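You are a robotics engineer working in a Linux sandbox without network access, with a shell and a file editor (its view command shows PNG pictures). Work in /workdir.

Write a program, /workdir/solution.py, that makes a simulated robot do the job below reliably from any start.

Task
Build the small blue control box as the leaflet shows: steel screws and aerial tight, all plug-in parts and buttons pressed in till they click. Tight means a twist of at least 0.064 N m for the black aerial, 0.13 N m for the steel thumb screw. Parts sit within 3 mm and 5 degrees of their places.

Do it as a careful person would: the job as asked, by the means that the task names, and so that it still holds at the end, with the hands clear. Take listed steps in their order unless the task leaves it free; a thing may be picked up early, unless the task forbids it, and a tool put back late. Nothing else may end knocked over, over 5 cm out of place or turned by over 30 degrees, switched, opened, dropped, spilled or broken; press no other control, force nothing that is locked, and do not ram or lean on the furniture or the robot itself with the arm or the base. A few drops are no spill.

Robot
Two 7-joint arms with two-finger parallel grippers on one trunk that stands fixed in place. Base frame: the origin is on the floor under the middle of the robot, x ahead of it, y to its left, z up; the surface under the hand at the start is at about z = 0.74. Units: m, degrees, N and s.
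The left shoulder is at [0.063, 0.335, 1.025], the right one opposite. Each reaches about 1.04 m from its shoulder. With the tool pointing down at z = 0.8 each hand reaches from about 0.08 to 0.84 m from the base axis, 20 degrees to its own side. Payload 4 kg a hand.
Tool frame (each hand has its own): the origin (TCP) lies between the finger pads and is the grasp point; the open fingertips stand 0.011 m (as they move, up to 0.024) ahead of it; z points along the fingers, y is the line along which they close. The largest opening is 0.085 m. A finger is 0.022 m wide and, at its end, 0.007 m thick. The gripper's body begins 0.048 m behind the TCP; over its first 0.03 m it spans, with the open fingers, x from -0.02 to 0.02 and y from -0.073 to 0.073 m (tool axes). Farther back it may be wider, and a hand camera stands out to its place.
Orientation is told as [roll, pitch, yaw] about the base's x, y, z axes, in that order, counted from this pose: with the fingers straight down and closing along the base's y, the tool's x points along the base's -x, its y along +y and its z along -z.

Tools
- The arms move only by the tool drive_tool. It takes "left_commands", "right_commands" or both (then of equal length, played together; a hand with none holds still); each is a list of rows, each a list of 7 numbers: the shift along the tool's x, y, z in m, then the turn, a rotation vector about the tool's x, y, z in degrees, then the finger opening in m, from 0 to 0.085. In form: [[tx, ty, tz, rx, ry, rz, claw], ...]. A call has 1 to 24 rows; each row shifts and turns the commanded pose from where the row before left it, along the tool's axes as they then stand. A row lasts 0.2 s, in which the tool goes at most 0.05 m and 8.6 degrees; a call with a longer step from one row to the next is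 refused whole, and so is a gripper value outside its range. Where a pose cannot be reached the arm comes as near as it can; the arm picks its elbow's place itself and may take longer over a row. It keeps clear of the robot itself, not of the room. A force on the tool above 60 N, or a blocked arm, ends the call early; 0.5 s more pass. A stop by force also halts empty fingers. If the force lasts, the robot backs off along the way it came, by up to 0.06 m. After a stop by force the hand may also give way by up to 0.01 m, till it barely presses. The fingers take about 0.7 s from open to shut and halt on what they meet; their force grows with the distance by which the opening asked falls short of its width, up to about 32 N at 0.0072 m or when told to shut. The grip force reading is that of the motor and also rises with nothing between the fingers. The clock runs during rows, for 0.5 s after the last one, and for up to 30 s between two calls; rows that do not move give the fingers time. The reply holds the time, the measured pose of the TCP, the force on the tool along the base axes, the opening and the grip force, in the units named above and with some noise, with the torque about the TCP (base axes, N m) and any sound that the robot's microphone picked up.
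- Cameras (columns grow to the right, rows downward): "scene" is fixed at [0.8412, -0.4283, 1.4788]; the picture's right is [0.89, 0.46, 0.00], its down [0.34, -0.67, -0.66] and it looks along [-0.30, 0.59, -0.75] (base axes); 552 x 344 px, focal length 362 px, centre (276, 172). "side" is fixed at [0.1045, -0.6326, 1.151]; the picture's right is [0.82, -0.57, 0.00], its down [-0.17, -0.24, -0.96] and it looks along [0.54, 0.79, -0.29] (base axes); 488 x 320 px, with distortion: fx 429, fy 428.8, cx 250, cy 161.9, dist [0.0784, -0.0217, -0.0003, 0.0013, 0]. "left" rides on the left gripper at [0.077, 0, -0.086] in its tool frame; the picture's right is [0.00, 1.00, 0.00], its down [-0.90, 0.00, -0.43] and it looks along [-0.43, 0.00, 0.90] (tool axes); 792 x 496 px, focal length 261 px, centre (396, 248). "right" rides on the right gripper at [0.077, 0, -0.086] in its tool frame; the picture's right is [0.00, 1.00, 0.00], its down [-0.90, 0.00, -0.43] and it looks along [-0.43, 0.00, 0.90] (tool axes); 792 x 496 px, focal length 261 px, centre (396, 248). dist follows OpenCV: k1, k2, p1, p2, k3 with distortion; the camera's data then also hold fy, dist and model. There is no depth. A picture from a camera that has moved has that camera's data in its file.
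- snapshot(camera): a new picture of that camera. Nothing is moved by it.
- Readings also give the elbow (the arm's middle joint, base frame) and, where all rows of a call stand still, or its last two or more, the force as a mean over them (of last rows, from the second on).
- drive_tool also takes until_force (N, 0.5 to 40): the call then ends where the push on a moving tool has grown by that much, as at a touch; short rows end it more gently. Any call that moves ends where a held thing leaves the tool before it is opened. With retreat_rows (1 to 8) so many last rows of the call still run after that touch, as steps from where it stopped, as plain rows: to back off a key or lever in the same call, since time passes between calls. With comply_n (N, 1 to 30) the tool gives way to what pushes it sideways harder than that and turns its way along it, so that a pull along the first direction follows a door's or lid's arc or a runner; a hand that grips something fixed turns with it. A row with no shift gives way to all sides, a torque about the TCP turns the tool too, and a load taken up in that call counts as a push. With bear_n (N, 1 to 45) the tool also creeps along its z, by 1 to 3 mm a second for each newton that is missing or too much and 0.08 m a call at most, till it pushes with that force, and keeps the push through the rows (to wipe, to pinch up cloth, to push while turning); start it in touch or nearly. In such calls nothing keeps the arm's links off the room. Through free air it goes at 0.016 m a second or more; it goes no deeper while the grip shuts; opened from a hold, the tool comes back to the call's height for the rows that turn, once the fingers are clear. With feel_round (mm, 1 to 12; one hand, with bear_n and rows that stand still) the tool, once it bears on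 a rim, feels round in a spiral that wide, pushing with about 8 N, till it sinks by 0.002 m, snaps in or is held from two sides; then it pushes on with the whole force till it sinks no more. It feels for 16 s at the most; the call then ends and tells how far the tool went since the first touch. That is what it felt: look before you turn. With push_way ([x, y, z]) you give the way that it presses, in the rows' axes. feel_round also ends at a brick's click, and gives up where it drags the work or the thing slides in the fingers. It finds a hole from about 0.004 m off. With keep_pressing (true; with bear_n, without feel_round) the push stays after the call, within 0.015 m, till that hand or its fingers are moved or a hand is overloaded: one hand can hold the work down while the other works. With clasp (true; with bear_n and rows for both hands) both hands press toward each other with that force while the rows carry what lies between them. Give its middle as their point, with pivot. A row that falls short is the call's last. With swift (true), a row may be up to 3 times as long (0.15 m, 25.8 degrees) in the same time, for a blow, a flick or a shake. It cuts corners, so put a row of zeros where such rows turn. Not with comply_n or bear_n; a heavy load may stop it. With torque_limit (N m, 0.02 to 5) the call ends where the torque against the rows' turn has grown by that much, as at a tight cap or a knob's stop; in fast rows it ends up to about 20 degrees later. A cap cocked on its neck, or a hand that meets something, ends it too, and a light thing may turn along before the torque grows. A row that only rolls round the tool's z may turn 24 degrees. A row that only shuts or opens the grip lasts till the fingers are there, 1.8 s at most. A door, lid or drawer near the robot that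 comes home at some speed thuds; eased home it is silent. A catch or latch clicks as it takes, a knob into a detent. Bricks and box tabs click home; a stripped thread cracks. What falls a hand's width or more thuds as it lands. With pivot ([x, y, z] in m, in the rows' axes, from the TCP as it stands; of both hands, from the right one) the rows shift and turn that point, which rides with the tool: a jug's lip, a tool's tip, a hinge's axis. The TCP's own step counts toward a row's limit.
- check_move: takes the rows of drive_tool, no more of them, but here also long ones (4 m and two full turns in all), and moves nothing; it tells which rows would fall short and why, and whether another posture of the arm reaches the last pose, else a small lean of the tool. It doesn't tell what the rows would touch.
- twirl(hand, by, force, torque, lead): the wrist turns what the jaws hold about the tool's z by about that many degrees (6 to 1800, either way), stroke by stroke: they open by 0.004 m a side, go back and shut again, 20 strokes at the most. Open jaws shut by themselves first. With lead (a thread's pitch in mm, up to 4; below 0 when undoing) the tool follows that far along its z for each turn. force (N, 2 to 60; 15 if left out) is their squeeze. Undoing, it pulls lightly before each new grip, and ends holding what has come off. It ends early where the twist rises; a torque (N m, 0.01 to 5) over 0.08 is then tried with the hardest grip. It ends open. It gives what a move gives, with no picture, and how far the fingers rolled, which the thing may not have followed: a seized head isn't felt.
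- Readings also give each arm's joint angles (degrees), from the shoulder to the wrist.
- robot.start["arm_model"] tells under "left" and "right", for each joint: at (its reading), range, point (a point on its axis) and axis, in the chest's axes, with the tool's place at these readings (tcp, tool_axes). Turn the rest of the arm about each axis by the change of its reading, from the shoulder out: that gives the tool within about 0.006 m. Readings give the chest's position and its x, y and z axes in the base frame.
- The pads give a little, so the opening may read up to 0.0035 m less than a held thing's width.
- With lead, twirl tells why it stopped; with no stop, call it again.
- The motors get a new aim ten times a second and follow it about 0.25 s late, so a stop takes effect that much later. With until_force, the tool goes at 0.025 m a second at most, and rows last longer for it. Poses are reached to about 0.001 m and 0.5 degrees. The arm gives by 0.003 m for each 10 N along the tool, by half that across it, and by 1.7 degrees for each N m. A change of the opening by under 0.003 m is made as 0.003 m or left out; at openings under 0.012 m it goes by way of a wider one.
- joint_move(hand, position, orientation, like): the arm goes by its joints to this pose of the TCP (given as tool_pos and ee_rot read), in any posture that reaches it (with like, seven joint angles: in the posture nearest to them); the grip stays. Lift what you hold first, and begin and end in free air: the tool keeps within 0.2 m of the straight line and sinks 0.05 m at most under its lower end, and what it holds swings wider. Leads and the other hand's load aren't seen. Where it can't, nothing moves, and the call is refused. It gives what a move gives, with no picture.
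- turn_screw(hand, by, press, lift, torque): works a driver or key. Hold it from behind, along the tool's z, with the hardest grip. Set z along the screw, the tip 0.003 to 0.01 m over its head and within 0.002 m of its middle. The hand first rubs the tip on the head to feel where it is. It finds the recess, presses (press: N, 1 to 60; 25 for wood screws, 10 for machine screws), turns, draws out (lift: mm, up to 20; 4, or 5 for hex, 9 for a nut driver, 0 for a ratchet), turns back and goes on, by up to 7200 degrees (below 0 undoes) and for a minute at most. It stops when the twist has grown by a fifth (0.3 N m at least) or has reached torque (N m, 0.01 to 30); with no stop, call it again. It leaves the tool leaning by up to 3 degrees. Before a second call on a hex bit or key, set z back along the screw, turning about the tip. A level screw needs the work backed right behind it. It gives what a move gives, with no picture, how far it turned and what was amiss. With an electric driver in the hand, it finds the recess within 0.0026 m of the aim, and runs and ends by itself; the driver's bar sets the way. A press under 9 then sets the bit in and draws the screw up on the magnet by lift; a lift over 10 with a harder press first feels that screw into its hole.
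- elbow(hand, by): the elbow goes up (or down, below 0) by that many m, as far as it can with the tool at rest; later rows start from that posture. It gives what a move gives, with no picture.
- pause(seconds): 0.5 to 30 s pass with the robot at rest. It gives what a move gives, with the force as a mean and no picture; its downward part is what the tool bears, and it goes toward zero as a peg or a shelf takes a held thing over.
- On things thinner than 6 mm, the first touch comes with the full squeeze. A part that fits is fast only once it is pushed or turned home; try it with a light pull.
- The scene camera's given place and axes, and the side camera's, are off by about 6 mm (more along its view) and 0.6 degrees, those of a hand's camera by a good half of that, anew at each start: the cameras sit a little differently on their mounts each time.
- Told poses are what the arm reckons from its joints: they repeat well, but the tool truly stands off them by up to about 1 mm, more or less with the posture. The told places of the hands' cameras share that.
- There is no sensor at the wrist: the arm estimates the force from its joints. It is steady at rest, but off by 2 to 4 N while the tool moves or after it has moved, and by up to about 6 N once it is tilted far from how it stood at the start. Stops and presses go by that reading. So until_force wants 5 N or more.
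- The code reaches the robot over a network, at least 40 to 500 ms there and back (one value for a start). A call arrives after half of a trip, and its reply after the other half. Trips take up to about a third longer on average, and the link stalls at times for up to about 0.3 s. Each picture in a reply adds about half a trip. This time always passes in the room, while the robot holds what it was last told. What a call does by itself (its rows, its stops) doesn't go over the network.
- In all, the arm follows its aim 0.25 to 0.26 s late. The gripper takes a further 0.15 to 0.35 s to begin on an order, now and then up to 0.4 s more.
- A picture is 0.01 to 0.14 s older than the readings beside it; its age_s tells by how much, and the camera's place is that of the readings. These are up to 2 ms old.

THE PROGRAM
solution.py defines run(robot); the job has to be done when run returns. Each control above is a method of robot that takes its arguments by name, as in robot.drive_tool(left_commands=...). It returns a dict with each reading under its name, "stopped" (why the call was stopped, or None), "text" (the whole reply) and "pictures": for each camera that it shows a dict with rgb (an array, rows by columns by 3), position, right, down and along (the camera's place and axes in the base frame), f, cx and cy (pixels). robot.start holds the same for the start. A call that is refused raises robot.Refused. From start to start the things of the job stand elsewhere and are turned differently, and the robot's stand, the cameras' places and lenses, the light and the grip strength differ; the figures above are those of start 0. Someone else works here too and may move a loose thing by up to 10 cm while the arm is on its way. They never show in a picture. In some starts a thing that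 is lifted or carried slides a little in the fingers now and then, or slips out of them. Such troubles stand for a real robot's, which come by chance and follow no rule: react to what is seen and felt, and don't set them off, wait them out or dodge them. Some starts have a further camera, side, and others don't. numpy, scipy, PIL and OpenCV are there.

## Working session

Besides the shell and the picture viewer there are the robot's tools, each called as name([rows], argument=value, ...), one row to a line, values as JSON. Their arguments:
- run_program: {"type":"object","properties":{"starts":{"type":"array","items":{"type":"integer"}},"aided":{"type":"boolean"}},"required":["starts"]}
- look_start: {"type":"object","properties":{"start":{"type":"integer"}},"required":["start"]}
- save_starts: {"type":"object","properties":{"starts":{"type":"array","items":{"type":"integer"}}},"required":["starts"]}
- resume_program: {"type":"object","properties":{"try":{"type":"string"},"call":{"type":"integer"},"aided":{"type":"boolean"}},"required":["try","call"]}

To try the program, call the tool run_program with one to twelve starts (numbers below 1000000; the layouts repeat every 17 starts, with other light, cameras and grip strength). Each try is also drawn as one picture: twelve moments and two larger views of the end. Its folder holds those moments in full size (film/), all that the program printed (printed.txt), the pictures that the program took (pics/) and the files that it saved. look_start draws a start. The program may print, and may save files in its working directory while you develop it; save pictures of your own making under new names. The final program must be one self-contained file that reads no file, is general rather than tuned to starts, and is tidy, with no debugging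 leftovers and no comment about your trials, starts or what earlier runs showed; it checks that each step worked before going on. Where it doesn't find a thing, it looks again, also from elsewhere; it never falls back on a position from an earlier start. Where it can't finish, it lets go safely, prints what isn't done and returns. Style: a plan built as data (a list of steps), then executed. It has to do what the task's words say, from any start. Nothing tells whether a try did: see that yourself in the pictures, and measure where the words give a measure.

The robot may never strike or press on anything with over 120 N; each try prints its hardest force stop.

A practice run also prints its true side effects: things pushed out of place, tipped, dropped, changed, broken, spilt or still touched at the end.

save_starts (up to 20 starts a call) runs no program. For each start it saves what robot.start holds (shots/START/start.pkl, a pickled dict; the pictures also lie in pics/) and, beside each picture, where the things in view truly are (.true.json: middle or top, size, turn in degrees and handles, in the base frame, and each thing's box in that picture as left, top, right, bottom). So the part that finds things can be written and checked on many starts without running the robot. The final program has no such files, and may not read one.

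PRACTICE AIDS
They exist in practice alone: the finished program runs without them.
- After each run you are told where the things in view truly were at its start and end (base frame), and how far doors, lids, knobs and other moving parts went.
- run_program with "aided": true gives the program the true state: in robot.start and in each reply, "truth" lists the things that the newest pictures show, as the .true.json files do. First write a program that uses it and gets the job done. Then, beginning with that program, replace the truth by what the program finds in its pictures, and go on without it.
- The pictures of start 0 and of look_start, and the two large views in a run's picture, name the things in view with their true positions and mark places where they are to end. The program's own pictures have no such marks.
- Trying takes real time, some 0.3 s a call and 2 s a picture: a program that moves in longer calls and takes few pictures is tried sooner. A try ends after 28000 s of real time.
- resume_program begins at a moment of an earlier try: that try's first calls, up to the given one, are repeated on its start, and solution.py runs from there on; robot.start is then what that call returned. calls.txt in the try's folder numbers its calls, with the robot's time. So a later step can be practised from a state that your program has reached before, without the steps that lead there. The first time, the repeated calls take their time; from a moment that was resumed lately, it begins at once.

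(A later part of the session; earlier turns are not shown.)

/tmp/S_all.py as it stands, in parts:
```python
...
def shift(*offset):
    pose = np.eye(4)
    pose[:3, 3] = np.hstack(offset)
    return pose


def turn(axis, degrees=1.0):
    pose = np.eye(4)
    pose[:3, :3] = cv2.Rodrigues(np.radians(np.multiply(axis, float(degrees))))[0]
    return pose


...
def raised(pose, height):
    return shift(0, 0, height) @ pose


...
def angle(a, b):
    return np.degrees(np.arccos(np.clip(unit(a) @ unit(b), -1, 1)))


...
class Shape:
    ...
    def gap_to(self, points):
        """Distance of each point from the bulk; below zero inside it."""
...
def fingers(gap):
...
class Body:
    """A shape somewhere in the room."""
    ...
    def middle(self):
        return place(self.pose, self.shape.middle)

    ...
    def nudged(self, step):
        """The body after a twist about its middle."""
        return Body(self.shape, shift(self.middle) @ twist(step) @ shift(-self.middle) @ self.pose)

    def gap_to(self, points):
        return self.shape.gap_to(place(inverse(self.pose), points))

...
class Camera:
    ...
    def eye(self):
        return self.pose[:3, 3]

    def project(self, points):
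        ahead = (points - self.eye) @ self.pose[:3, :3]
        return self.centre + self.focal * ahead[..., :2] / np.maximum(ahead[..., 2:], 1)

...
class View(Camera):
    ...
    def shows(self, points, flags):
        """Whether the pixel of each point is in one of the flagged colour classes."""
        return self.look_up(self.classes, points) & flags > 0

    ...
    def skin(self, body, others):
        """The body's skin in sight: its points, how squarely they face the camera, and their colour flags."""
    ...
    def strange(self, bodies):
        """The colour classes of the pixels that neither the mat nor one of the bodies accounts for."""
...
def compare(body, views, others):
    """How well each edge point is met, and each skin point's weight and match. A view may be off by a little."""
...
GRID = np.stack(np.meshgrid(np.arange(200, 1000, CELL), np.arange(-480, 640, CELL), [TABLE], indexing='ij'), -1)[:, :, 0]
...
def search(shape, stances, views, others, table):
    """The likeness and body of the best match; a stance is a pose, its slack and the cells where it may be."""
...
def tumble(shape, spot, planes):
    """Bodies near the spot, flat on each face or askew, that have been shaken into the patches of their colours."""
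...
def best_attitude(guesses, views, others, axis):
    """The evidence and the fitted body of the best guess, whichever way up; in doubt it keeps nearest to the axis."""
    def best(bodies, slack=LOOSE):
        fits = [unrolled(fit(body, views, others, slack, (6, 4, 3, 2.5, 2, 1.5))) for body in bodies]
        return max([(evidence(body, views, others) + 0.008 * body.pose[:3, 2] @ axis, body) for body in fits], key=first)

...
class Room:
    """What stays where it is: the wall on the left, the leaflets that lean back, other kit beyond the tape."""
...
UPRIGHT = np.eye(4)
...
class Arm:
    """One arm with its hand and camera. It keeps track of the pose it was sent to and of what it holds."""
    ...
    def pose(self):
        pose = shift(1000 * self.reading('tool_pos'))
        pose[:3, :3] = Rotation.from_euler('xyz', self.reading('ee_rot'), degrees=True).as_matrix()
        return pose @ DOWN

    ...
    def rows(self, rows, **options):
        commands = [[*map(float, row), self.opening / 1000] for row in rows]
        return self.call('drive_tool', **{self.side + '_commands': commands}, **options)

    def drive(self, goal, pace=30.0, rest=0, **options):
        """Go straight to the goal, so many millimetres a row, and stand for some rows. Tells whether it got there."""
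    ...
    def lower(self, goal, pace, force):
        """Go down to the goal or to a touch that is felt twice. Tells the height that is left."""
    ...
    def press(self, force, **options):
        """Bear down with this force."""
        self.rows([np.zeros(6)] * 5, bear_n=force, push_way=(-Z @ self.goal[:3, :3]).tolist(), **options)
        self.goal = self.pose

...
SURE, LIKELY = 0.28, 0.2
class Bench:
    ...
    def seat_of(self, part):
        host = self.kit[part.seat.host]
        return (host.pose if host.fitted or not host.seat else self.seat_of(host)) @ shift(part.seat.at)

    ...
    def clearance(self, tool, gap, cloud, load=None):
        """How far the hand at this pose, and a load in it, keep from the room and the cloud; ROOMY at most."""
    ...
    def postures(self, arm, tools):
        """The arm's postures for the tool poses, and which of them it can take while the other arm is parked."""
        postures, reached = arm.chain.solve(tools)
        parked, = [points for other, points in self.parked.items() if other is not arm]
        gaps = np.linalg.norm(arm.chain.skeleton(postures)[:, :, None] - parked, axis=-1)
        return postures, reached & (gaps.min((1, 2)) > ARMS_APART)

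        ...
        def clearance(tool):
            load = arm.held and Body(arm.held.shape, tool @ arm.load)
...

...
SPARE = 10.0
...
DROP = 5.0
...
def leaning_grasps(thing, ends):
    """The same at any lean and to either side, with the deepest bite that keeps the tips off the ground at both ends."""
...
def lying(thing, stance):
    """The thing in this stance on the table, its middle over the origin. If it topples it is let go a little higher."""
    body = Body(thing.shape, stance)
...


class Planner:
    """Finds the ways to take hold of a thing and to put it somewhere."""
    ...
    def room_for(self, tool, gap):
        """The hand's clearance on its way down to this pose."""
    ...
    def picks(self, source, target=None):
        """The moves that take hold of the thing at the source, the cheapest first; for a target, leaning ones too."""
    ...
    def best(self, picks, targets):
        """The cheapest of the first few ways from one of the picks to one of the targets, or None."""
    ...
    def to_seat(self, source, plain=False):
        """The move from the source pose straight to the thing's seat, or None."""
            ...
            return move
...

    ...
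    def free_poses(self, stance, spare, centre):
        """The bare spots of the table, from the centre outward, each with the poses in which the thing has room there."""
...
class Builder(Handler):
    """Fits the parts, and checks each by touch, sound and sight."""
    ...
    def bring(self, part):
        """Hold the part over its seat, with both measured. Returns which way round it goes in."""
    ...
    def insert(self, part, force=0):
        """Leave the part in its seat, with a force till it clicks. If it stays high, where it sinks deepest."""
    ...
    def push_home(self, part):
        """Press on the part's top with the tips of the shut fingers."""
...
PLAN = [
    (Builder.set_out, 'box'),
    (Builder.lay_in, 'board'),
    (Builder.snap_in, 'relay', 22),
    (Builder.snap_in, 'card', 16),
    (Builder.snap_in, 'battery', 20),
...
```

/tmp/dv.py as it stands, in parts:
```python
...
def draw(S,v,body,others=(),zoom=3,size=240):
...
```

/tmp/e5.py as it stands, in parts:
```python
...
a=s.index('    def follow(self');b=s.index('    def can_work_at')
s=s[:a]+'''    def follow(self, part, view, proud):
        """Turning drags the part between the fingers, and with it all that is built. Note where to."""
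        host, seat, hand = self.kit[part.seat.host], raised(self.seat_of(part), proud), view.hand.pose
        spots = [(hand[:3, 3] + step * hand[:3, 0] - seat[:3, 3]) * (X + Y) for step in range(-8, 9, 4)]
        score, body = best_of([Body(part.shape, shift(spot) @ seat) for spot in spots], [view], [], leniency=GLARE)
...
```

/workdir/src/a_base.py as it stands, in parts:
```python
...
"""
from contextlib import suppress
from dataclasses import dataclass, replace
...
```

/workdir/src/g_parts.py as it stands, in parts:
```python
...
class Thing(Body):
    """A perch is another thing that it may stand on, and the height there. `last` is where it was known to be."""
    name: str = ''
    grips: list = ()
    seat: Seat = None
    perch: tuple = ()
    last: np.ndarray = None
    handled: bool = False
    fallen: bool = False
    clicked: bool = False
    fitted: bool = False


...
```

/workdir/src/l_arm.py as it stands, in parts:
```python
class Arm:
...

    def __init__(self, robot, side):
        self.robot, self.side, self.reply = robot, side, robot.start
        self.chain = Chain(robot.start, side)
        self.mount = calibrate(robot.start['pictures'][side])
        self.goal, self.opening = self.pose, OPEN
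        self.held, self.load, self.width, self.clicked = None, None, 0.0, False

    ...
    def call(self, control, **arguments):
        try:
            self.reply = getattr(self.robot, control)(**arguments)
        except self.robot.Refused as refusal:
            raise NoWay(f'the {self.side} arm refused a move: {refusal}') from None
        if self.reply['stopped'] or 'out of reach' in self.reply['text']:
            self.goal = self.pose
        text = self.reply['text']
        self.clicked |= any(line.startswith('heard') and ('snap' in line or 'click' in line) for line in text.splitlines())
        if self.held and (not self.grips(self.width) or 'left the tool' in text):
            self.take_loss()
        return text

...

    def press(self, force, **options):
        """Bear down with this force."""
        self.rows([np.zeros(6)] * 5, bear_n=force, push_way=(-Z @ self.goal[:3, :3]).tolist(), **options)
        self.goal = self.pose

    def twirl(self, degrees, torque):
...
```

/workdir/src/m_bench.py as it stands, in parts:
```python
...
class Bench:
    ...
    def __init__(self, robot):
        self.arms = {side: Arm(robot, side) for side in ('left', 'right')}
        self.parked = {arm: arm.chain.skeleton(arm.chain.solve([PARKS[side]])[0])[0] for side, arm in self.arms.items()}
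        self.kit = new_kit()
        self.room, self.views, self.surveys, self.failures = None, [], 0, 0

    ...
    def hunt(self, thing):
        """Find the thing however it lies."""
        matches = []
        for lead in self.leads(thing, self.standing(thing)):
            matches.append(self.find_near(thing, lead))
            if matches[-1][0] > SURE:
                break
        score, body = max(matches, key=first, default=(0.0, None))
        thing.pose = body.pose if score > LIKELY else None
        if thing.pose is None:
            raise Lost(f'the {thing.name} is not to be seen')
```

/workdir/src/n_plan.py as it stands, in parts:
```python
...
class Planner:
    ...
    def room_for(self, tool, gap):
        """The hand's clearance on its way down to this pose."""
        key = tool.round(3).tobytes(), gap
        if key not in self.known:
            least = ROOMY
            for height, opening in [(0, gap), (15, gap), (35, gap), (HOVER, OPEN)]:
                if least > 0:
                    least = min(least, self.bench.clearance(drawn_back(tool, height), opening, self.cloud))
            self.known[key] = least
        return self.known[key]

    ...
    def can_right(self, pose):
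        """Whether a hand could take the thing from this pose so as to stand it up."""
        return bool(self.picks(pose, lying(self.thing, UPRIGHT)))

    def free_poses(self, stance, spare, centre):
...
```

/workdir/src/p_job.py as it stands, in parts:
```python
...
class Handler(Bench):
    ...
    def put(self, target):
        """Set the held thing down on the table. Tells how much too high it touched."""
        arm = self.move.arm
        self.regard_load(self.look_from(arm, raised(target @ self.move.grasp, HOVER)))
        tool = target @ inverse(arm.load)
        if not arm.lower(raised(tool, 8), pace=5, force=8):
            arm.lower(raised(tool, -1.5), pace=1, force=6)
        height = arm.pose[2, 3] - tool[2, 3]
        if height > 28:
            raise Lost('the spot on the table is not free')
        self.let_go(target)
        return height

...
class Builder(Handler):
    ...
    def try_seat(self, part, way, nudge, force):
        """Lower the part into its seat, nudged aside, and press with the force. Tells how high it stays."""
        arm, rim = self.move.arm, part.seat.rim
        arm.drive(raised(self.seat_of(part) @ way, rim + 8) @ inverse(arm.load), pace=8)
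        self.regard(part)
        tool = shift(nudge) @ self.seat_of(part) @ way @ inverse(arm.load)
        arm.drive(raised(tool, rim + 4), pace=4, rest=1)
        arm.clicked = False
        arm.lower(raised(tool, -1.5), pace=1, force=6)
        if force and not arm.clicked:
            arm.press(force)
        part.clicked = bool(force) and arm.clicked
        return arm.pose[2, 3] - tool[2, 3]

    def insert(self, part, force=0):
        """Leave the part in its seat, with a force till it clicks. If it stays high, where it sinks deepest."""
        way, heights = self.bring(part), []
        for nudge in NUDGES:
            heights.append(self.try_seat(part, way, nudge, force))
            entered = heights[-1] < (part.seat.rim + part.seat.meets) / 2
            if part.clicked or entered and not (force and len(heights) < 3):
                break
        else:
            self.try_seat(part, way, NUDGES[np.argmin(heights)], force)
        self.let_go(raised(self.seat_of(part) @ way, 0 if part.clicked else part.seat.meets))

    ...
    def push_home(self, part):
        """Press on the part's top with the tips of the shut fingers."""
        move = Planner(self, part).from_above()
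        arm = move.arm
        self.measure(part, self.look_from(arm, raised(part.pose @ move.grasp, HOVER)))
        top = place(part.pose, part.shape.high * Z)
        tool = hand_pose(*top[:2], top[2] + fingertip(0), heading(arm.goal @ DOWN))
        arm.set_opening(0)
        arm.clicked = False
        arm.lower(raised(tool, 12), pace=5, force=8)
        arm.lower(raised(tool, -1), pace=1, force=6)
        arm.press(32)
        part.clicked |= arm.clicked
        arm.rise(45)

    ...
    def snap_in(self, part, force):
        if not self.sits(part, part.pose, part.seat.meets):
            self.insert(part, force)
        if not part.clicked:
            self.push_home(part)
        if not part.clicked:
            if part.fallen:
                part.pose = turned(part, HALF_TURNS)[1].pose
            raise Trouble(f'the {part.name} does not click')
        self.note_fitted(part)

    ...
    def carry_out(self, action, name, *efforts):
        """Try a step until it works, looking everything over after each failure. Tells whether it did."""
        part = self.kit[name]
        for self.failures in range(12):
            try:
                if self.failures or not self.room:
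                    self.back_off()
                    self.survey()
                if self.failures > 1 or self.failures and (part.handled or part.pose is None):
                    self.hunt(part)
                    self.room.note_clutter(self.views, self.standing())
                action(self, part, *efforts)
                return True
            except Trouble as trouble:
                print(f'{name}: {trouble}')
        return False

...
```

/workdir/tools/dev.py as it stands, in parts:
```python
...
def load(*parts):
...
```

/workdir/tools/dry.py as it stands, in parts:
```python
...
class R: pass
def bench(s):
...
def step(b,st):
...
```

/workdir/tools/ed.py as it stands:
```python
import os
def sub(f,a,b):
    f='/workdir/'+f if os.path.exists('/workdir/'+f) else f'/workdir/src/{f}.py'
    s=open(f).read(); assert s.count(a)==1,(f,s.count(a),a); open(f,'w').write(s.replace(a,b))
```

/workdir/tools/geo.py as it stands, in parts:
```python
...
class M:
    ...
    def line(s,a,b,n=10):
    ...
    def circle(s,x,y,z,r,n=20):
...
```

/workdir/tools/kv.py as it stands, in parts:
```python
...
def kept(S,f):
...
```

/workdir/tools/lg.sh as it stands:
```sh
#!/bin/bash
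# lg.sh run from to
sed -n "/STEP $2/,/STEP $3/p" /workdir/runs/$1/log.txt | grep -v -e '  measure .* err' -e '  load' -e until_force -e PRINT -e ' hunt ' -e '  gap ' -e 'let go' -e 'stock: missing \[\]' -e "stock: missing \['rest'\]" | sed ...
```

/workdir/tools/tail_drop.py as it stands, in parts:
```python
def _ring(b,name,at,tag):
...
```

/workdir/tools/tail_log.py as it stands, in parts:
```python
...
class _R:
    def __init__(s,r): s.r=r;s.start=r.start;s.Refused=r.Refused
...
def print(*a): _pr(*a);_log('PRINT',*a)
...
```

```bash
cd /workdir; grep -n -A6 "^RELAY" src/b_shapes.py; cat > /tmp/a.py <<'E'
import sys; sys.path.insert(0,'/workdir/tools')
from kv import *
S=load();ims=[]
fs=[f for f in sorted(glob.glob('/workdir/runs/041_start83/v???_ring.pkl')) if 253<int(f[-12:-9])<266]
V=[kept(S,f) for f in fs];views=[v for _,v,_ in V];kit=V[0][2];th=kit['relay']
oth=[x for x in kit.values() if x is not th and x.pose is not None]
planes={v:v.strange(oth) for v in views}
sc,b=S.best_attitude(S.tumble(th.shape,np.array([452,59,760.]),planes),views,oth,S.Z);print(sc,np.round(b.pose,2))
for v in views:
    e,fa,r=S.compare(b,[v],oth);print('edges %.2f n %d/%d col %.2f facing %.0f/%d'%(e.mean(),len(e),len(b.shape.edge_points),fa@r/fa.sum(),fa.sum(),len(b.shape.skin)),np.round(v.eye))
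    im=draw(S,v,b,oth,zoom=4,size=340);p,f,fl=v.skin(b,oth);ok=v.shows(p,fl);c=v.project(b.middle)
    for u,o,g in zip((v.project(p)-c)*4+170,ok,fl):
        if not o and g: cv2.circle(im,(int(u[0]),int(u[1])),2,(255,255,0),-1)
    ims.append(im)
cv2.imwrite('/workdir/view/a.png',np.hstack(ims))
E
python3 /tmp/a.py; tools/lg.sh 041_start83 green aerial 150 | head -60
```

```text
172:RELAY = Shape(3, Brick(0, 0, 0, 26, 16, 22, 'orange'))
173-CARD = Shape(3, Brick(0, 0, 0, 27, 32, 6, 'purple'), Brick(0, 0, 11, 22, 22, 6.8, 'any'))
174-BATTERY = Shape(4, Brick(0, 0, 0, 28, 22, 50, 'yellow'), Brick(0, 0, 5.5, 28.2, 22.4, 15.2, 'black'))
175-SCREW = Shape(2.5, Drum(0, 0, 0, 9, 2.5, 'steel'), Drum(0, 0, 9, 14, 5.5, 'steel'), Drum(0, 0, 14, 25, 9, 'steel'))
176-TILE = Shape(3, Brick(0, 0, 0, 15, 26, 26, 'white'), Brick(0, 0, 15, 15, 20, 20, 'any'),
177-             *[Brick(column * 10 / 3 - 5, 5 - row * 10 / 3, 15, 15, 2.9, 2.9, 'white' if cell == '1' else 'black')
178-               for row, cells in enumerate(MARKER) for column, cell in enumerate(cells)], tops=['white', 'black'])
0.17728250806725498 [[  0.53   0.     0.85 440.63]
 [ -0.85  -0.     0.53  52.42]
 [  0.    -1.    -0.   757.37]
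 [  0.     0.     0.     1.  ]]
edges 0.92 n 33/84 col 0.68 facing 41/188 [451. -18. 955.]
edges 0.81 n 32/84 col 0.29 facing 39/188 [531.  60. 955.]
edges 0.69 n 22/84 col 0.92 facing 14/188 [453. 138. 954.]
edges 0.87 n 23/84 col 0.88 facing 22/188 [374.  61. 955.]
1360 STEP green button
1360 take green button left w 22 lean 0 at (472 133 748) cost 4.0
1364 !measure the green button is not where it was score 0.03
1404 stock: missing [green button]
1417 near (472 133 748) 0.57 ((469 154 751), tilt 90, err(0.0 -0.5 4.0 0.0) tilt 87)
1417 take green button left w 22 lean 100 at (469 154 751) cost 4.4
1427 put at (456 54 756) tilt 90
1447 near (452 60 756) 0.60 ((449 59 751), tilt 90, err(-0.4 0.6 2.0 0.0) tilt 90)
1447 take green button left w 22 lean 90 at (449 59 751) cost 3.1
1457 put at (456 54 756) tilt 90
1477 near (452 60 756) 0.57 ((453 59 751), tilt 90, err(0.1 0.6 2.0 0.0) tilt 90)
1477 take green button left w 22 lean 90 at (453 59 751) cost 3.1
1487 put at (456 54 756) tilt 90
1507 near (452 60 756) 0.59 ((453 60 751), tilt 90, err(-0.0 0.6 2.0 0.0) tilt 90)
1507 take green button left w 22 lean 90 at (453 60 751) cost 3.2
1517 put at (456 54 756) tilt 90
1537 near (452 60 756) 0.59 ((452 60 751), tilt 90, err(0.0 0.7 2.0 0.0) tilt 90)
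1537 take green button left w 22 lean 90 at (452 60 751) cost 3.1
1547 put at (456 54 756) tilt 90
1567 near (452 60 756) 0.58 ((452 59 751), tilt 90, err(0.1 0.0 2.0 0.0) tilt 90)
1567 !insert no hand can bring the green button to its seat score 0.52
1607 stock: missing [green button]
1620 near (452 59 751) 0.59 ((452 59 751), tilt 90, err(0.2 0.1 2.0 0.0) tilt 90)
1620 take green button left w 22 lean 90 at (452 59 751) cost 3.8
1630 put at (456 54 756) tilt 90
1650 near (452 60 756) 0.59 ((453 59 751), tilt 90, err(-0.4 0.5 2.0 0.0) tilt 90)
1650 take green button left w 22 lean 90 at (453 59 751) cost 3.8
1660 put at (456 54 756) tilt 90
1680 near (452 60 756) 0.59 ((453 59 751), tilt 90, err(-0.2 0.9 2.0 0.0) tilt 90)
1680 take green button left w 22 lean 90 at (453 59 751) cost 3.8
1690 put at (456 54 756) tilt 90
1710 near (452 60 756) 0.59 ((452 59 751), tilt 90, err(0.3 0.3 2.0 0.0) tilt 90)
1710 take green button left w 22 lean 90 at (452 59 751) cost 3.9
1720 put at (456 54 756) tilt 90
1740 near (452 60 756) 0.61 ((453 59 751), tilt 90, err(0.5 -0.1 2.0 0.0) tilt 90)
1740 take green button left w 22 lean 90 at (453 59 751) cost 3.8
1750 put at (456 54 756) tilt 90
1770 near (452 60 756) 0.59 ((453 59 751), tilt 90, err(-0.2 -0.1 2.0 0.0) tilt 90)
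1770 !insert no hand can bring the green button to its seat score 0.58
1810 stock: missing [green button]
1823 near (453 59 751) 0.60 ((453 59 751), tilt 90, err(-0.2 0.1 2.0 0.0) tilt 90)
1823 take green button left w 22 lean 90 at (453 59 751) cost 3.4
1833 put at (456 54 756) tilt 90
1853 near (452 60 756) 0.59 ((452 60 751), tilt 90, err(-0.1 0.7 2.0 0.0) tilt 90)
1853 take green button left w 22 lean 90 at (452 60 751) cost 3.4
1863 put at (456 54 756) tilt 90
1883 near (452 60 756) 0.59 ((456 60 751), tilt 90, err(-0.2 0.3 4.0 0.0) tilt 87)
1883 take green button left w 22 lean 90 at (456 60 751) cost 3.4
1893 put at (456 54 756) tilt 90
1913 near (452 60 756) 0.62 ((452 60 751), tilt 88, err(0.2 0.0 4.0 0.0) tilt 87)
1913 take green button left w 22 lean 50 at (452 60 751) cost 42.1
1936 drive_tool {bear_n: 16} z 814.8 gap 21.7 F (-2.1 -3.3 17.5) | heard: snap
1936 tried (0.0 0.0) height 0.6 clicked True
1938 STEP white button
1938 take white button left w 22 lean 0 at (447 -145 748) cost 3.7
1952 joint_move {} z 841.4 gap 0.0 F (-0.2 -1.2 -0.2) | stopped: the held thing left the tool
1953 !travel the white button slipped out of the fingers score 0.84
2006 near (454 -99 748) 0.69 ((454 -112 748), tilt 0, err(0.0 -0.2 0.0 0.0) tilt 0)
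2006 take white button left w 22 lean 0 at (454 -112 748) cost 3.6
2028 drive_tool {bear_n: 16} z 819.6 gap 21.7 F (-2.2 0.2 15.8) | heard: snap
```

View /workdir/view/a.png

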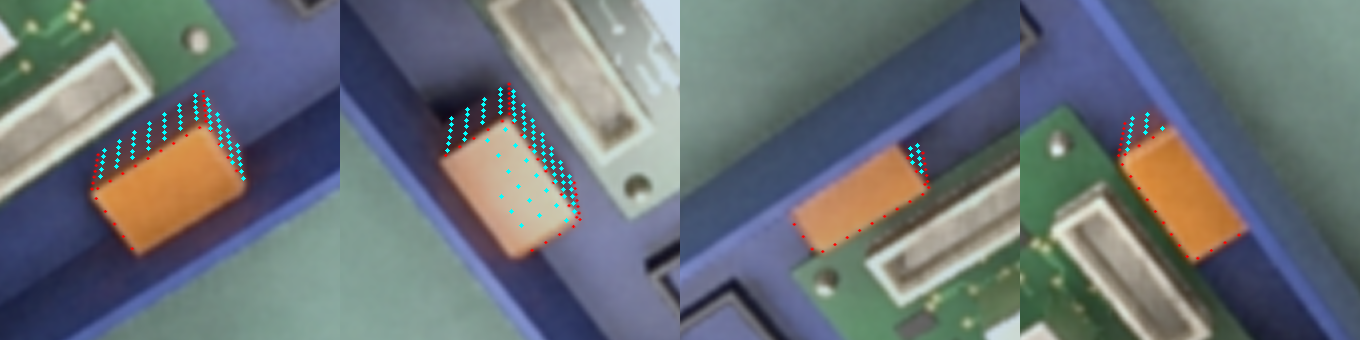

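```bash
cd /workdir; sed -n '1,/^\[25[0-9] /p' runs/041_start83/log.txt | grep -v PRINT | cut -c1-150 | grep -e box -e 'put at' -e relay -e 'let go' | head -40; cat > /tmp/a.py <<'E'
import glob,pickle,re,numpy as np
last=None
for f in sorted(glob.glob('/workdir/runs/041_start83/v*.pkl'),key=lambda f:int(re.search(r'/v(\d+)',f)[1])):
    d=pickle.load(open(f,'rb'))
    for x in d['truth']:
        if 'control box' in x['name']:
            c=np.array(x['centre'])
            if last is None or np.linalg.norm(c-last)>.006: print(f[-18:],c,x['yaw'],None if d['kit']['box'][0] is None else np.round(d['kit']['box'][0][:2,3]));last=c
E
python3 /tmp/a.py
```

```text
[0 0] STEP box
[40 59]  take box left w 3 lean 0 at (710 100 762) cost 4.9
[44 96]   measure box 0.77 err(-0.3 0.6 0.0 -0.1) tilt 0
[51 107]   put at (668 84 740) tilt 0
[56 118]   let go, height 0.5
[61 124]   measure box 0.75 err(-0.7 0.4 0.0 -0.2) tilt 0
[74 146]   measure box 0.74 err(-0.4 0.3 0.0 -0.1) tilt 0
[78 151]   measure box 0.72 err(-0.3 0.4 0.0 -0.1) tilt 0
[80 156]   let go, height 0.5
[85 162]   measure box 0.73 err(-0.4 0.1 0.0 -0.3) tilt 0
[85 162] STEP relay
[85 162]  take relay left w 22.0 lean 0 at (464 66 753) cost 4.6
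[88 169]   measure relay 0.87 err(-0.7 0.9 0.0 -0.2) tilt 0
[97 185] TROUBLE in travel the relay slipped out of the fingers score 0.87
[138 235] stock: missing ['relay']
[138 235]  hunt relay
[188 434]  take relay right w 16.0 lean 140 at (631 107 757) cost 29.9
[191 465]   measure relay 0.59 err(-0.8 -1.8 0.1 -0.5) tilt 90
[198 479]   put at (455 47 756) tilt 90
[200 485] TROUBLE in travel the relay slid far in the fingers score 0.59
[202 487]   put at (439 57 756) tilt 90
[211 509]   let go, height 1.7
[252 565] stock: missing ['relay']
3/v006_survey1.pkl [0.711 0.1   0.762] -4.0 None
3/v018_survey1.pkl [0.943 0.154 0.873] -90.0 None
3/v021_survey1.pkl [0.711 0.1   0.762] -4.0 None
art83/v044_box.pkl [0.943 0.154 0.873] -90.0 [710. 100.]
art83/v061_box.pkl [0.669 0.084 0.762] 60.0 [668.  84.]
art83/v061_box.pkl [0.943 0.154 0.873] -90.0 [668.  84.]
t83/v064_board.pkl [0.669 0.084 0.762] 60.0 [668.  84.]
3/v116_survey2.pkl [0.943 0.154 0.873] -90.0 [669.  84.]
3/v119_survey2.pkl [0.669 0.084 0.762] 60.0 [669.  84.]
3/v217_survey3.pkl [0.476 0.023 0.762] 35.0 [669.  84.]
3/v229_survey3.pkl [0.943 0.154 0.873] -90.0 [669.  84.]
3/v232_survey3.pkl [0.476 0.023 0.762] 35.0 [669.  84.]
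3/v320_survey4.pkl [0.943 0.154 0.873] -90.0 [476.  23.]
3/v323_survey4.pkl [0.476 0.023 0.762] 35.0 [476.  23.]
3/v410_survey5.pkl [0.943 0.154 0.873] -90.0 [476.  23.]
3/v413_survey5.pkl [0.476 0.023 0.762] 35.0 [476.  23.]
3/v500_survey6.pkl [0.943 0.154 0.873] -90.0 [476.  23.]
3/v503_survey6.pkl [0.476 0.023 0.762] 35.0 [476.  23.]
3/v597_survey7.pkl [0.943 0.154 0.873] -90.0 [476.  23.]
3/v600_survey7.pkl [0.475 0.024 0.762] 34.0 [476.  23.]
3/v688_survey8.pkl [0.943 0.154 0.873] -90.0 [475.  24.]
3/v691_survey8.pkl [0.475 0.024 0.762] 34.0 [475.  24.]
rt83/v751_ring.pkl [0.943 0.154 0.873] -90.0 [475.  24.]
rt83/v754_ring.pkl [0.475 0.024 0.762] 34.0 [475.  24.]
rt83/v754_ring.pkl [0.943 0.154 0.873] -90.0 [475.  24.]
rt83/v757_ring.pkl [0.475 0.024 0.762] 34.0 [475.  24.]
rt83/v757_ring.pkl [0.943 0.154 0.873] -90.0 [475.  24.]
rt83/v760_ring.pkl [0.475 0.024 0.762] 34.0 [475.  24.]
rt83/v760_ring.pkl [0.943 0.154 0.873] -90.0 [475.  24.]
t83/v763_relay.pkl [0.475 0.024 0.762] 34.0 [475.  24.]
rt83/v784_ring.pkl [0.376 0.145 0.768] -160.0 [475.  24.]
3/v820_survey9.pkl [0.943 0.154 0.873] -90.0 [475.  24.]
3/v823_survey9.pkl [0.377 0.145 0.768] -160.0 [475.  24.]
t83/v929_board.pkl [0.377 0.151 0.768] -156.0 [380. 151.]
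rt83/v947_card.pkl [0.378 0.157 0.768] -154.0 [377. 155.]
3/v979_battery.pkl [0.374 0.168 0.762] -147.0 [372. 164.]
rt83/v1169_lid.pkl [0.37  0.176 0.762] -152.0 [365. 179.]
rt83/v1283_lid.pkl [0.371 0.183 0.762] -149.0 [367. 185.]
v1382_survey10.pkl [0.943 0.154 0.873] -90.0 [371. 183.]
v1385_survey10.pkl [0.37  0.183 0.762] -149.0 [371. 183.]
v1585_survey11.pkl [0.943 0.154 0.873] -90.0 [370. 183.]
v1588_survey11.pkl [0.37  0.183 0.762] -149.0 [370. 183.]
v1788_survey12.pkl [0.943 0.154 0.873] -90.0 [370. 183.]
v1791_survey12.pkl [0.37  0.183 0.762] -149.0 [370. 183.]
v1972_survey13.pkl [0.943 0.154 0.873] -90.0 [370. 183.]
v1975_survey13.pkl [0.37  0.183 0.762] -149.0 [370. 183.]
3/v2082_aerial.pkl [0.943 0.154 0.873] -90.0 [370. 183.]
rt83/v2095_lid.pkl [0.37  0.183 0.762] -149.0 [370. 183.]
```

```bash
cd /workdir; cat tools/dry2.py; echo ----; cat tools/dry.py | head -50
```

```text
import sys; sys.path.insert(0,'/workdir/tools')
from dry import *
X,Y,Z,turn=S.X,S.Y,S.Z,S.turn
ST={'relay':[(X,90),(Y,90),(X,180)],'card':[(X,90),(Y,90),(X,180)],'battery':[(X,90),(Y,90),(X,180)],'first screw':[(X,63),(X,90),(X,180)],'tile':[(X,90),(X,180)],'green button':[(X,90),(X,180)],'mushroom':[(X,62),(X,180)],'aerial':[(X,91)]}
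s=int(sys.argv[1]);rng=np.random.default_rng(s);b=bench(s)
for st in S.PLAN:
    p=b.kit[st[1]];src=p.pose
    for ax,a in ST.get(p.name,[]):
        if len(sys.argv)>2 and p.name[:4] not in sys.argv[2:]: continue
        cloud=b.cloud(p)
        while 1:
            u=rng.random();xy=u*src[:2,3]+(1-u)*b.seat_of(p)[:2,3]+rng.normal(0,20,2)
            p.pose=S.shift(xy,0)@turn(Z,rng.uniform(0,360))@S.lying(p,turn(ax,a))
            if p.gap_to(cloud).min()>3 and not S.on_grid(S.footprint(b.standing(p)),p.middle) and b.room.gap_to(p.points).min()>3: break
        b.log=[];t0=time.time();gap=p.gap_to(cloud).min();step(b,st);p.fitted=False
        print(s,p.name,'XYZ'[ax.argmax()],a,xy.round(),'gap %.0f'%gap,' '.join(b.log),f'{time.time()-t0:.0f}s',flush=True)
    p.pose=src;step(b,st)
----
"""offline plan check from surveyed layouts: needs data/bench*.pkl"""
import sys; sys.path.insert(0,'/workdir/tools')
from dv import *
S=load()
class R: pass
def bench(s):
    r=R();r.start=pickle.load(open(f'/workdir/shots/{s}/start.pkl','rb'));b=S.Builder(r)
    rd,poses=pickle.load(open(f'/workdir/data/bench{s}.pkl','rb'));b.room=S.Room.__new__(S.Room);b.room.__dict__=rd
    for n,p in poses.items(): b.kit[n].pose=p
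    b.log=[]
    def desc(m): return f"{m.arm.side[0]}{m.thing.grips.index(m.grip)}" + (f"/{S.angle((m.thing.pose@m.grasp)[:3,2],-S.Z):.0f}>{S.angle((m.target@m.grasp)[:3,2],-S.Z):.0f}" if not m.plain else '')+f"c{m.cost:.0f}"
    def take(m): b.move=m;b.log.append(m.thing.name[:4]+':'+desc(m))
    def put(t):
        p=b.move.thing;p.pose=t;p.pose=t=S.raised(t,S.TABLE-p.points[:,2].min());tilt=S.angle(t[:3,2],S.Z);b.log.append(f'put{t[:2,3].round()}t{tilt:.0f}')
        if p.shape is S.MUSHROOM and abs(tilt-90)<5:
            q=p.nudged(np.r_[0,0,0,28*S.unit(np.cross(t[:3,2],S.Z))]);p.pose=S.raised(q.pose,S.TABLE-q.points[:,2].min())
    b.take,b.put=take,put;b.hunt=b.measure=b.look_from=lambda *a:None
    return b
def step(b,st):
    p=b.kit[st[1]]
    try:
        if p.name=='box': return b.set_out(p)
        b.fetch(p);p.pose=b.move.target
        if st[0] is S.Builder.screw_in: m=S.Planner(b,p).from_above(S.STROKE);b.log.append('turn-'+m.arm.side[0])
    except S.Trouble as e:
        b.log.append(f'FAIL({e})')
        if p.seat: p.pose=b.seat_of(p)
    p.fitted=True
if __name__=='__main__':
  for s in map(int,sys.argv[1:]):
    t0=time.time();b=bench(s);b0=b.kit['box'].middle[:2].round()
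    for st in S.PLAN: step(b,st)
    print(s,b0,' '.join(b.log),f'{time.time()-t0:.0f}s',flush=True)
```

```bash
cd /workdir; cat > /tmp/a.py <<'E'
import sys; sys.path.insert(0,'/workdir/tools')
from dry import *
r=R();r.start=pickle.load(open('/workdir/shots/49/start.pkl','rb'));b=S.Builder(r)
rd,poses=pickle.load(open('/workdir/runs/041_start83/bench11.pkl','rb'));b.room=S.Room.__new__(S.Room);b.room.__dict__=rd
d=pickle.load(open(glob.glob('/workdir/runs/041_start83/v1623_green.pkl')[0],'rb'))
for n,(p,f) in d['kit'].items(): b.kit[n].pose=p;b.kit[n].fitted=f
p=b.kit['green button'];print(np.round(p.pose,2),len(b.room.clutter))
seat=b.seat_of(p);cl=b.room.clutter;print('clutter near seat',cl[np.linalg.norm(cl[:,:2]-seat[:2,3],axis=1)<70])
pl=S.Planner(b,p)
print('to_seat',pl.to_seat(p.pose) is not None)
pk=pl.picks(p.pose,S.lying(p,S.UPRIGHT));print('picks',len(pk),[(m.arm.side,round(m.cost)) for m in pk[:5]])
for k,(spot,poses) in enumerate(pl.free_poses(S.UPRIGHT,20,S.HUB)):
    if k%6==0: print(spot,len(poses),[pl.to_seat(q,plain=True) is not None for q in poses[:2]],pl.best(pk,list(poses)) is not None if len(poses) else '')
    if k>40: break
E
ls runs/041_start83/v162*; python3 /tmp/a.py
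```

```text
runs/041_start83/v1620_ring.pkl
runs/041_start83/v1623_green.pkl
[[  0.     0.87  -0.5  455.94]
 [ -0.     0.5    0.87  52.56]
 [  1.     0.     0.   751.  ]
 [  0.     0.     0.     1.  ]] 4530
clutter near seat []
to_seat False
picks 0 []
[452.  60.] 24 [True, True] False
[440.  48.] 24 [True, True] False
[428.  48.] 24 [True, True] False
[464.  84.] 24 [True, True] False
[476.  36.] 24 [True, True] False
[440.  96.] 24 [True, True] False
[488.  48.] 24 [True, True] False
```

```bash
cd /workdir; sed -i '/^pk=/,$d' /tmp/a.py; cat >> /tmp/a.py <<'E'
for dz in (0,5):
  src=S.raised(p.pose,dz);tg=S.lying(p,S.UPRIGHT)
  g=list(S.leaning_grasps(p,np.array([src,tg])));own=S.Body(p.shape,np.eye(4)).points
  o=[x for x in g if S.Body(S.fingers(round(x[0].width+10)),x[1]).gap_to(own).min()>1]
  tools=np.array([src@x[1] for x in o]);print(dz,len(g),len(o))
  for a in b.arms.values():
    _,re=b.postures(a,np.vstack([tools,S.raised(tools,80)]));re=re.reshape(2,-1).all(0)
    print(a.side,re.sum(),sorted({(round(S.angle(t[:3,2],-S.Z)),round(pl.room_for(t,x[0].width+10),1)) for t,x,k in zip(tools,o,re) if k})[:40])
cl=b.room.clutter;near=cl[np.linalg.norm(cl[:,:2]-p.middle[:2],axis=1)<120];print(len(near),near.min(0),near.max(0))
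E
python3 /tmp/a.py | sed 's/np.float64//g'
```

```text
[[  0.     0.87  -0.5  455.94]
 [ -0.     0.5    0.87  52.56]
 [  1.     0.     0.   751.  ]
 [  0.     0.     0.     1.  ]] 4530
clutter near seat []
to_seat False
0 44 44
left 14 [(42, -1.0), (48, -1.0), (56, -1.0)]
right 0 []
5 104 104
left 32 [(42, (-21.3)), (42, (-21.2)), (42, -1.0), (42, (12.5)), (42, (14.0)), (48, -1.0), (56, -1.0)]
right 0 []Traceback (most recent call last):
  File "/tmp/a.py", line 19, in <module>
    cl=b.room.clutter;near=cl[np.linalg.norm(cl[:,:2]-p.middle[:2],axis=1)<120];print(len(near),near.min(0),near.max(0))
                                                                                                ~~~~~~~~^^^
    return umr_minimum(a, axis, None, out, keepdims, initial, where)
ValueError: zero-size array to reduction operation minimum which has no identity
```

```bash
cd /workdir; python3 tools/dry.py $(seq 0 8) > /tmp/dry_a0.txt & python3 tools/dry.py $(seq 9 16) > /tmp/dry_a1.txt; wait; cat > /tmp/e.py <<'E'
import sys; sys.path.insert(0,'/workdir/tools')
from ed import sub
sub('l_arm','''    def __init__(self, robot, side):
        self.robot, self.side, self.reply = robot, side, robot.start
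''','''    def __init__(self, robot, side, clicks):
        self.robot, self.side, self.reply, self.clicks = robot, side, robot.start, clicks
''')
sub('l_arm','self.held, self.load, self.width, self.clicked = None, None, 0.0, False','self.held, self.load, self.width = None, None, 0.0')
sub('l_arm','''        self.clicked |= any(line.startswith('heard') and ('snap' in line or 'click' in line) for line in text.splitlines())
''','''        self.clicks += re.findall('^heard.*(snap|click)', text, re.MULTILINE)
''')
sub('l_arm','''    def press(self, force, **options):
        """Bear down with this force."""
        self.rows([np.zeros(6)] * 5, bear_n=force, push_way=(-Z @ self.goal[:3, :3]).tolist(), **options)
        self.goal = self.pose
''','''    def press(self, force):
        """Bear down with this force. A click may come as it eases."""
        self.rows([np.zeros(6)] * 5, bear_n=force, push_way=(-Z @ self.goal[:3, :3]).tolist())
        self.goal = self.pose
        if not self.clicks:
            self.drive(raised(self.goal, 0.5), rest=2)
''')
sub('a_base','from contextlib','import re\nfrom contextlib')
sub('m_bench','''        self.arms = {side: Arm(robot, side) for''','''        self.clicks = []
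        self.arms = {side: Arm(robot, side, self.clicks) for''')
sub('m_bench','score > LIKELY else','score > LIKELY - 0.012 * self.failures else')
sub('g_parts','    clicked: bool = False\n','')
sub('p_job','''        arm.clicked = False
        arm.lower(raised(tool, -1.5), pace=1, force=6)
        if force and not arm.clicked:
            arm.press(force)
        part.clicked = bool(force) and arm.clicked
''','''        arm.lower(raised(tool, -1.5), pace=1, force=6)
        if force and not self.clicks:
            arm.press(force)
''')
sub('p_job','''        way, heights = self.bring(part), []
''','''        way, heights = self.bring(part), []
        self.clicks.clear()
''')
sub('p_job','if part.clicked or entered and not (force and len(heights) < 3):','if self.clicks and force or entered and not (force and len(heights) < 3):')
sub('p_job','0 if part.clicked else part.seat.meets','0 if self.clicks and force else part.seat.meets')
sub('p_job','''        arm.clicked = False
        arm.lower(raised(tool, 12)''','''        arm.lower(raised(tool, 12)''')
sub('p_job','''        part.clicked |= arm.clicked
''','')
sub('p_job','''        if not part.clicked:
            self.push_home(part)
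        if not part.clicked:
''','''        if not self.clicks:
            self.push_home(part)
        if not self.clicks:
''')
sub('p_job','''        part = self.kit[name]
''','''        part = self.kit[name]
        self.clicks.clear()
''')
sub('n_plan','''        """Whether a hand could take the thing from this pose so as to stand it up."""
        return bool(self.picks(pose, lying(self.thing, UPRIGHT)))
''','''        """Whether a hand could stand the thing up once it has been dropped from this pose, landing a little askew."""
        body = Body(self.thing.shape, pose)
        return all(self.picks(body.nudged(np.r_[-DROP * Z, yaw * Z]).pose, lying(self.thing, UPRIGHT)) for yaw in (-8, 8))
''')
sub('n_plan','''        """The hand's clearance on its way down to this pose."""''','''        """The hand's clearance on its way down to this pose; none if its fingers would shut on something else, too."""''')
sub('n_plan','''            self.known[key] = least
''','''            self.known[key] = least if least < 0 or self.bench.clearance(tool, gap - SPARE, self.cloud) > -1.5 else 0
''')
E
python3 /tmp/e.py; grep -n "clicked\|\.press(" src/*.py tools/tail_log.py | cut -c1-160; grep -n "^import\|^from" src/*.py | head -12
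```

```text
src/p_job.py:170:            arm.press(force)
src/p_job.py:221:        arm.press(32)
tools/tail_log.py:63:_wrap('insert');_wrap('try_seat',None,lambda s,o,p,w,n,f:_log('  tried',_r(n[:2]),'height %.1f'%o,'clicked',p.clicked))
src/a_base.py:6:import re
src/a_base.py:7:from contextlib import suppress
src/a_base.py:8:from dataclasses import dataclass, replace
src/a_base.py:9:from functools import lru_cache
src/a_base.py:10:from itertools import product
src/a_base.py:11:from operator import itemgetter
src/a_base.py:13:import cv2
src/a_base.py:14:import numpy as np
src/a_base.py:15:from scipy import ndimage
src/a_base.py:16:from scipy.spatial.transform import RotationTraceback (most recent call last):
  File "/workdir/tools/dry.py", line 31, in <module>
    t0=time.time();b=bench(s);b0=b.kit['box'].middle[:2].round()
                     ~~~~~^^^
  File "/workdir/tools/dry.py", line 8, in bench
    rd,poses=pickle.load(open(f'/workdir/data/bench{s}.pkl','rb'));b.room=S.Room.__new__(S.Room);b.room.__dict__=rd
                         ~~~~^^^^^^^^^^^^^^^^^^^^^^^^^^^^^^^^^^^^
FileNotFoundError: [Errno 2] No such file or directory: '/workdir/data/bench9.pkl'
Traceback (most recent call last):
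  File "/workdir/tools/dry.py", line 31, in <module>
    t0=time.time();b=bench(s);b0=b.kit['box'].middle[:2].round()
                     ~~~~~^^^
  File "/workdir/tools/dry.py", line 8, in bench
    rd,poses=pickle.load(open(f'/workdir/data/bench{s}.pkl','rb'));b.room=S.Room.__new__(S.Room);b.room.__dict__=rd
                         ~~~~^^^^^^^^^^^^^^^^^^^^^^^^^^^^^^^^^^^^
FileNotFoundError: [Errno 2] No such file or directory: '/workdir/data/bench0.pkl'
```

```bash
cd /workdir; sed -i "s/'clicked',p.clicked/'clicked',bool(s.clicks)/" tools/tail_log.py; L=$(ls data | grep -o 'bench[0-9]*' | tr -d 'bench' | sort -n | tr '\n' ' '); echo $L; set -- $L; python3 tools/dry.py ${@:1:9} > /tmp/d0.txt 2>&1 & python3 tools/dry.py ${@:10} > /tmp/d1.txt 2>&1; wait; cat /tmp/d0.txt /tmp/d1.txt | sed -e 's/turn-. //g' -e 's/[a-z]*:[lr][0-9]c[0-9] //g' | cut -c1-200
```

```text
13 17 18 19 20 21 22 23 24 25 26 27 28 29 31 32 33
Traceback (most recent call last):
  File "/workdir/tools/dry.py", line 32, in <module>
    for st in S.PLAN: step(b,st)
                      ~~~~^^^^^^
  File "/workdir/tools/dry.py", line 22, in step
    if p.name=='box': return b.set_out(p)
                             ~~~~~~~~~^^^
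  File "/tmp/S_all.py", line 1767, in set_out
    if self.put(move.target) > 2.5:
       ^^^^^^^^^^^^^^^^^^^^^^^^^^^
TypeError: '>' not supported between instances of 'NoneType' and 'float'
Traceback (most recent call last):
  File "/workdir/tools/dry.py", line 32, in <module>
    for st in S.PLAN: step(b,st)
                      ~~~~^^^^^^
  File "/workdir/tools/dry.py", line 22, in step
    if p.name=='box': return b.set_out(p)
                             ~~~~~~~~~^^^
  File "/tmp/S_all.py", line 1767, in set_out
    if self.put(move.target) > 2.5:
       ^^^^^^^^^^^^^^^^^^^^^^^^^^^
TypeError: '>' not supported between instances of 'NoneType' and 'float'
```

```bash
cd /workdir; sed -i 's/^    b.take,b.put=take,put;/    b.take,b.put=take,lambda t:put(t) or 0;/' tools/dry.py; set -- 13 17 18 19 20 21 22 23 24 25 26 27 28 29 31 32 33; python3 tools/dry.py ${@:1:9} > /tmp/d0.txt 2>&1 & sleep 2; python3 tools/dry.py ${@:10} > /tmp/d1.txt 2>&1; wait; cat /tmp/d0.txt /tmp/d1.txt | sed -e 's/turn-. //g' -e 's/[a-z]*:[lr][0-9]c[0-9] //g' | cut -c1-200
```

```text
13 [636.  57.] put[632.  60.]t0 firs:l0/10>10c6 18s
17 [599.  59.] tile:l0/10>10c8 12s
18 [606.  62.] FAIL(the battery is not to be seen) seco:l0/10>10c5 22s
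19 [674. 164.] batt:l0/10>10c10 lid:l0/10>10c5 whit:l0/10>10c5 blac:r0/10>10c5 32s
20 [684.  19.] put[656.  12.]t0 mush:r0/10>10c4 38s
21 [738. 146.] put[476. 120.]t0 lid:r0/20>20c8 aeri:l0/10>10c5 42s
22 [676.  19.] put[656.  12.]t0 firs:l0/10>10c5 tile:l0/20>20c10 mush:r0/20>20c5 aeri:l0/10>10c5 41s
23 [402.  56.] 8s
24 [697.  53.] put[656.  48.]t0 26s
25 [661.  60.] put[656.  60.]t0 gree:r0/10>10c4 27s
26 [566.  75.] boar:r0/10>10c7 10s
27 [579.  74.] firs:l0c14 8s
28 [571.  70.] batt:l3/20>20c16 put[452. 108.]t0 blac:l0/10>10c5 23s
29 [636.  88.] seco:l0c10 whit:r0/10>10c5 aeri:l0/10>10c5 25s
31 [643. 198.] batt:l0c10 lid:l0/20>20c7 firs:l0/10>10c5 30s
32 [711.  99.] put[668.  84.]t0 lid:l0/30>30c13 tile:l0/10>10c12 aeri:l0/10>10c5 38s
33 [604.  69.] firs:l0/10>10c5 16s
```

```bash
cd /workdir; timeout 560 python3 tools/dry2.py 32 > /tmp/d0.txt 2>&1 & sleep 2; timeout 560 python3 tools/dry2.py 26 > /tmp/d1.txt 2>&1; wait; cat /tmp/d0.txt /tmp/d1.txt | sed -e 's/turn-. //g' -e 's/ \[[0-9. -]*\] gap/ gap/' | cut -c1-190
```

```text
32 relay X 90 gap 10 rela:r2/0>0c15 put[465.  60.]t90 rela:r1/40>50c24 292s
32 relay Y 90 gap 49 rela:r0/40>50c17 1s
32 relay X 180 gap 18 rela:l0/40>50c16 put[458.  71.]t90 rela:r0/40>50c17 36s
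32 card X 90 gap 8 card:l0/50>40c16 1s
32 card Y 90 gap 8 card:l1/0>0c7 put[442.  50.]t90 card:l1/40>50c20 28s
32 card X 180 gap 4 card:r1/40>50c19 put[439.  63.]t90 card:l1/40>50c25 27s
26 relay X 90 gap 42 rela:r2/0>0c7 put[429. 135.]t90 rela:r1/40>50c27 204s
26 relay Y 90 gap 26 rela:l0/40>50c19 2s
26 relay X 180 gap 3 rela:l0/40>50c18 put[416. 119.]t90 rela:l0/40>50c19 9s
26 card X 90 gap 10 card:l2/0>0c11 put[416. 146.]t90 card:r0/50>40c33 209s
26 card Y 90 gap 22 card:l1/0>0c6 put[428. 118.]t90 card:l1/40>50c25 19s
26 card X 180 gap 14 card:l1/40>50c21 put[435. 144.]t90 card:l1/50>40c24 34s
```

```bash
cd /workdir; cat > /tmp/e.py <<'E'
import sys; sys.path.insert(0,'/workdir/tools')
from ed import sub
sub('n_plan','''        spots = GRID[::3, ::3, :2][elbow_room[::3, ::3] > spare]
''','''        every = slice(None, None, max(3, spare // 5))
        spots = GRID[every, every, :2][elbow_room[every, every] > spare]
''')
E
python3 /tmp/e.py; timeout 570 python3 tools/dry2.py 32 > /tmp/d0.txt 2>&1 & sleep 2; timeout 570 python3 tools/dry2.py 26 > /tmp/d1.txt 2>&1; wait; cat /tmp/d0.txt /tmp/d1.txt | sed -e 's/turn-. //g' -e 's/ \[[0-9. -]*\] gap/ gap/' | cut -c1-190
```

```text
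32 relay X 90 gap 10 rela:r2/0>0c15 put[465.  60.]t90 rela:r1/40>50c24 289s
32 relay Y 90 gap 49 rela:r0/40>50c17 1s
32 relay X 180 gap 18 rela:l0/40>50c16 put[458.  71.]t90 rela:r0/40>50c17 36s
32 card X 90 gap 8 card:l0/50>40c16 1s
32 card Y 90 gap 8 card:l1/0>0c7 put[442.  50.]t90 card:l1/40>50c20 26s
32 card X 180 gap 4 card:r1/40>50c19 put[439.  63.]t90 card:l1/40>50c25 27s
26 relay X 90 gap 42 rela:r2/0>0c7 put[429. 135.]t90 rela:r1/40>50c27 321s
26 relay Y 90 gap 26 rela:l0/40>50c19 2s
26 relay X 180 gap 3 rela:l0/40>50c18 put[416. 119.]t90 rela:l0/40>50c19 9s
```

```bash
cd /workdir; cat > /tmp/a.py <<'E'
import sys; sys.path.insert(0,'/workdir/tools')
from dry import *
import cProfile,pstats
b=bench(32)
for st in S.PLAN[:2]: step(b,st)
p=b.kit['relay'];p.pose=S.shift(520,60,0)@S.turn(S.Z,70)@S.lying(p,S.turn(S.X,90));p.pose=S.raised(p.pose,-5)
pr=cProfile.Profile();pr.enable();step(b,S.PLAN[2]);pr.disable();print(b.log[-4:])
pstats.Stats(pr).sort_stats('cumtime').print_stats(22)
E
timeout 550 python3 /tmp/a.py | grep -v '^$' | cut -c1-130 | sed 's|/tmp/S_all.py||' | head -28
```

```text
['boar:l0c4', 'rela:l2/0>0c8', 'put[439.  63.]t90', 'rela:r1/40>50c25']
         89428921 function calls (88927233 primitive calls) in 334.534 seconds
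   Ordered by: cumulative time
   List reduced from 292 to 22 due to restriction <22>
   ncalls  tottime  percall  cumtime  percall filename:lineno(function)
        1    0.000    0.000  334.546  334.546 /workdir/tools/dry.py:19(step)
        1    0.004    0.004  334.546  334.546 :1610(fetch)
        5    0.000    0.000  333.018   66.604 :1507(to_table)
        9    0.004    0.000  331.707   36.856 :1495(onto_table)
     1081    0.549    0.001  309.465    0.286 :1433(picks)
341994/5324    0.227    0.000  305.205    0.057 {built-in method builtins.min}
  204/180    0.001    0.000  305.202    1.696 :1358(cheapest)
        5    0.000    0.000  305.200   61.040 :1620(<genexpr>)
314493/149501    0.177    0.000  302.077    0.002 {built-in method builtins.all}
      478    0.003    0.000  301.967    0.632 :1477(can_right)
     1378    0.037    0.000  301.941    0.219 :1480(<genexpr>)
     3549    0.685    0.000  260.460    0.073 :1418(rate)
    52218    0.628    0.000  181.414    0.003 :1407(room_for)
   123921   44.997    0.000  175.993    0.001 :1151(clearance)
  4082028   87.649    0.000   87.649    0.000 {method 'reduce' of 'numpy.ufunc' objects}
   289423    0.833    0.000   78.817    0.000 :321(gap_to)
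     3487    2.920    0.001   77.086    0.022 :1162(postures)
   289660   24.210    0.000   66.679    0.000 :205(gap_to)
     3487    8.778    0.003   64.893    0.019 :953(solve)
    47810   13.195    0.000   46.881    0.001 :1374(leaning_grasps)
```

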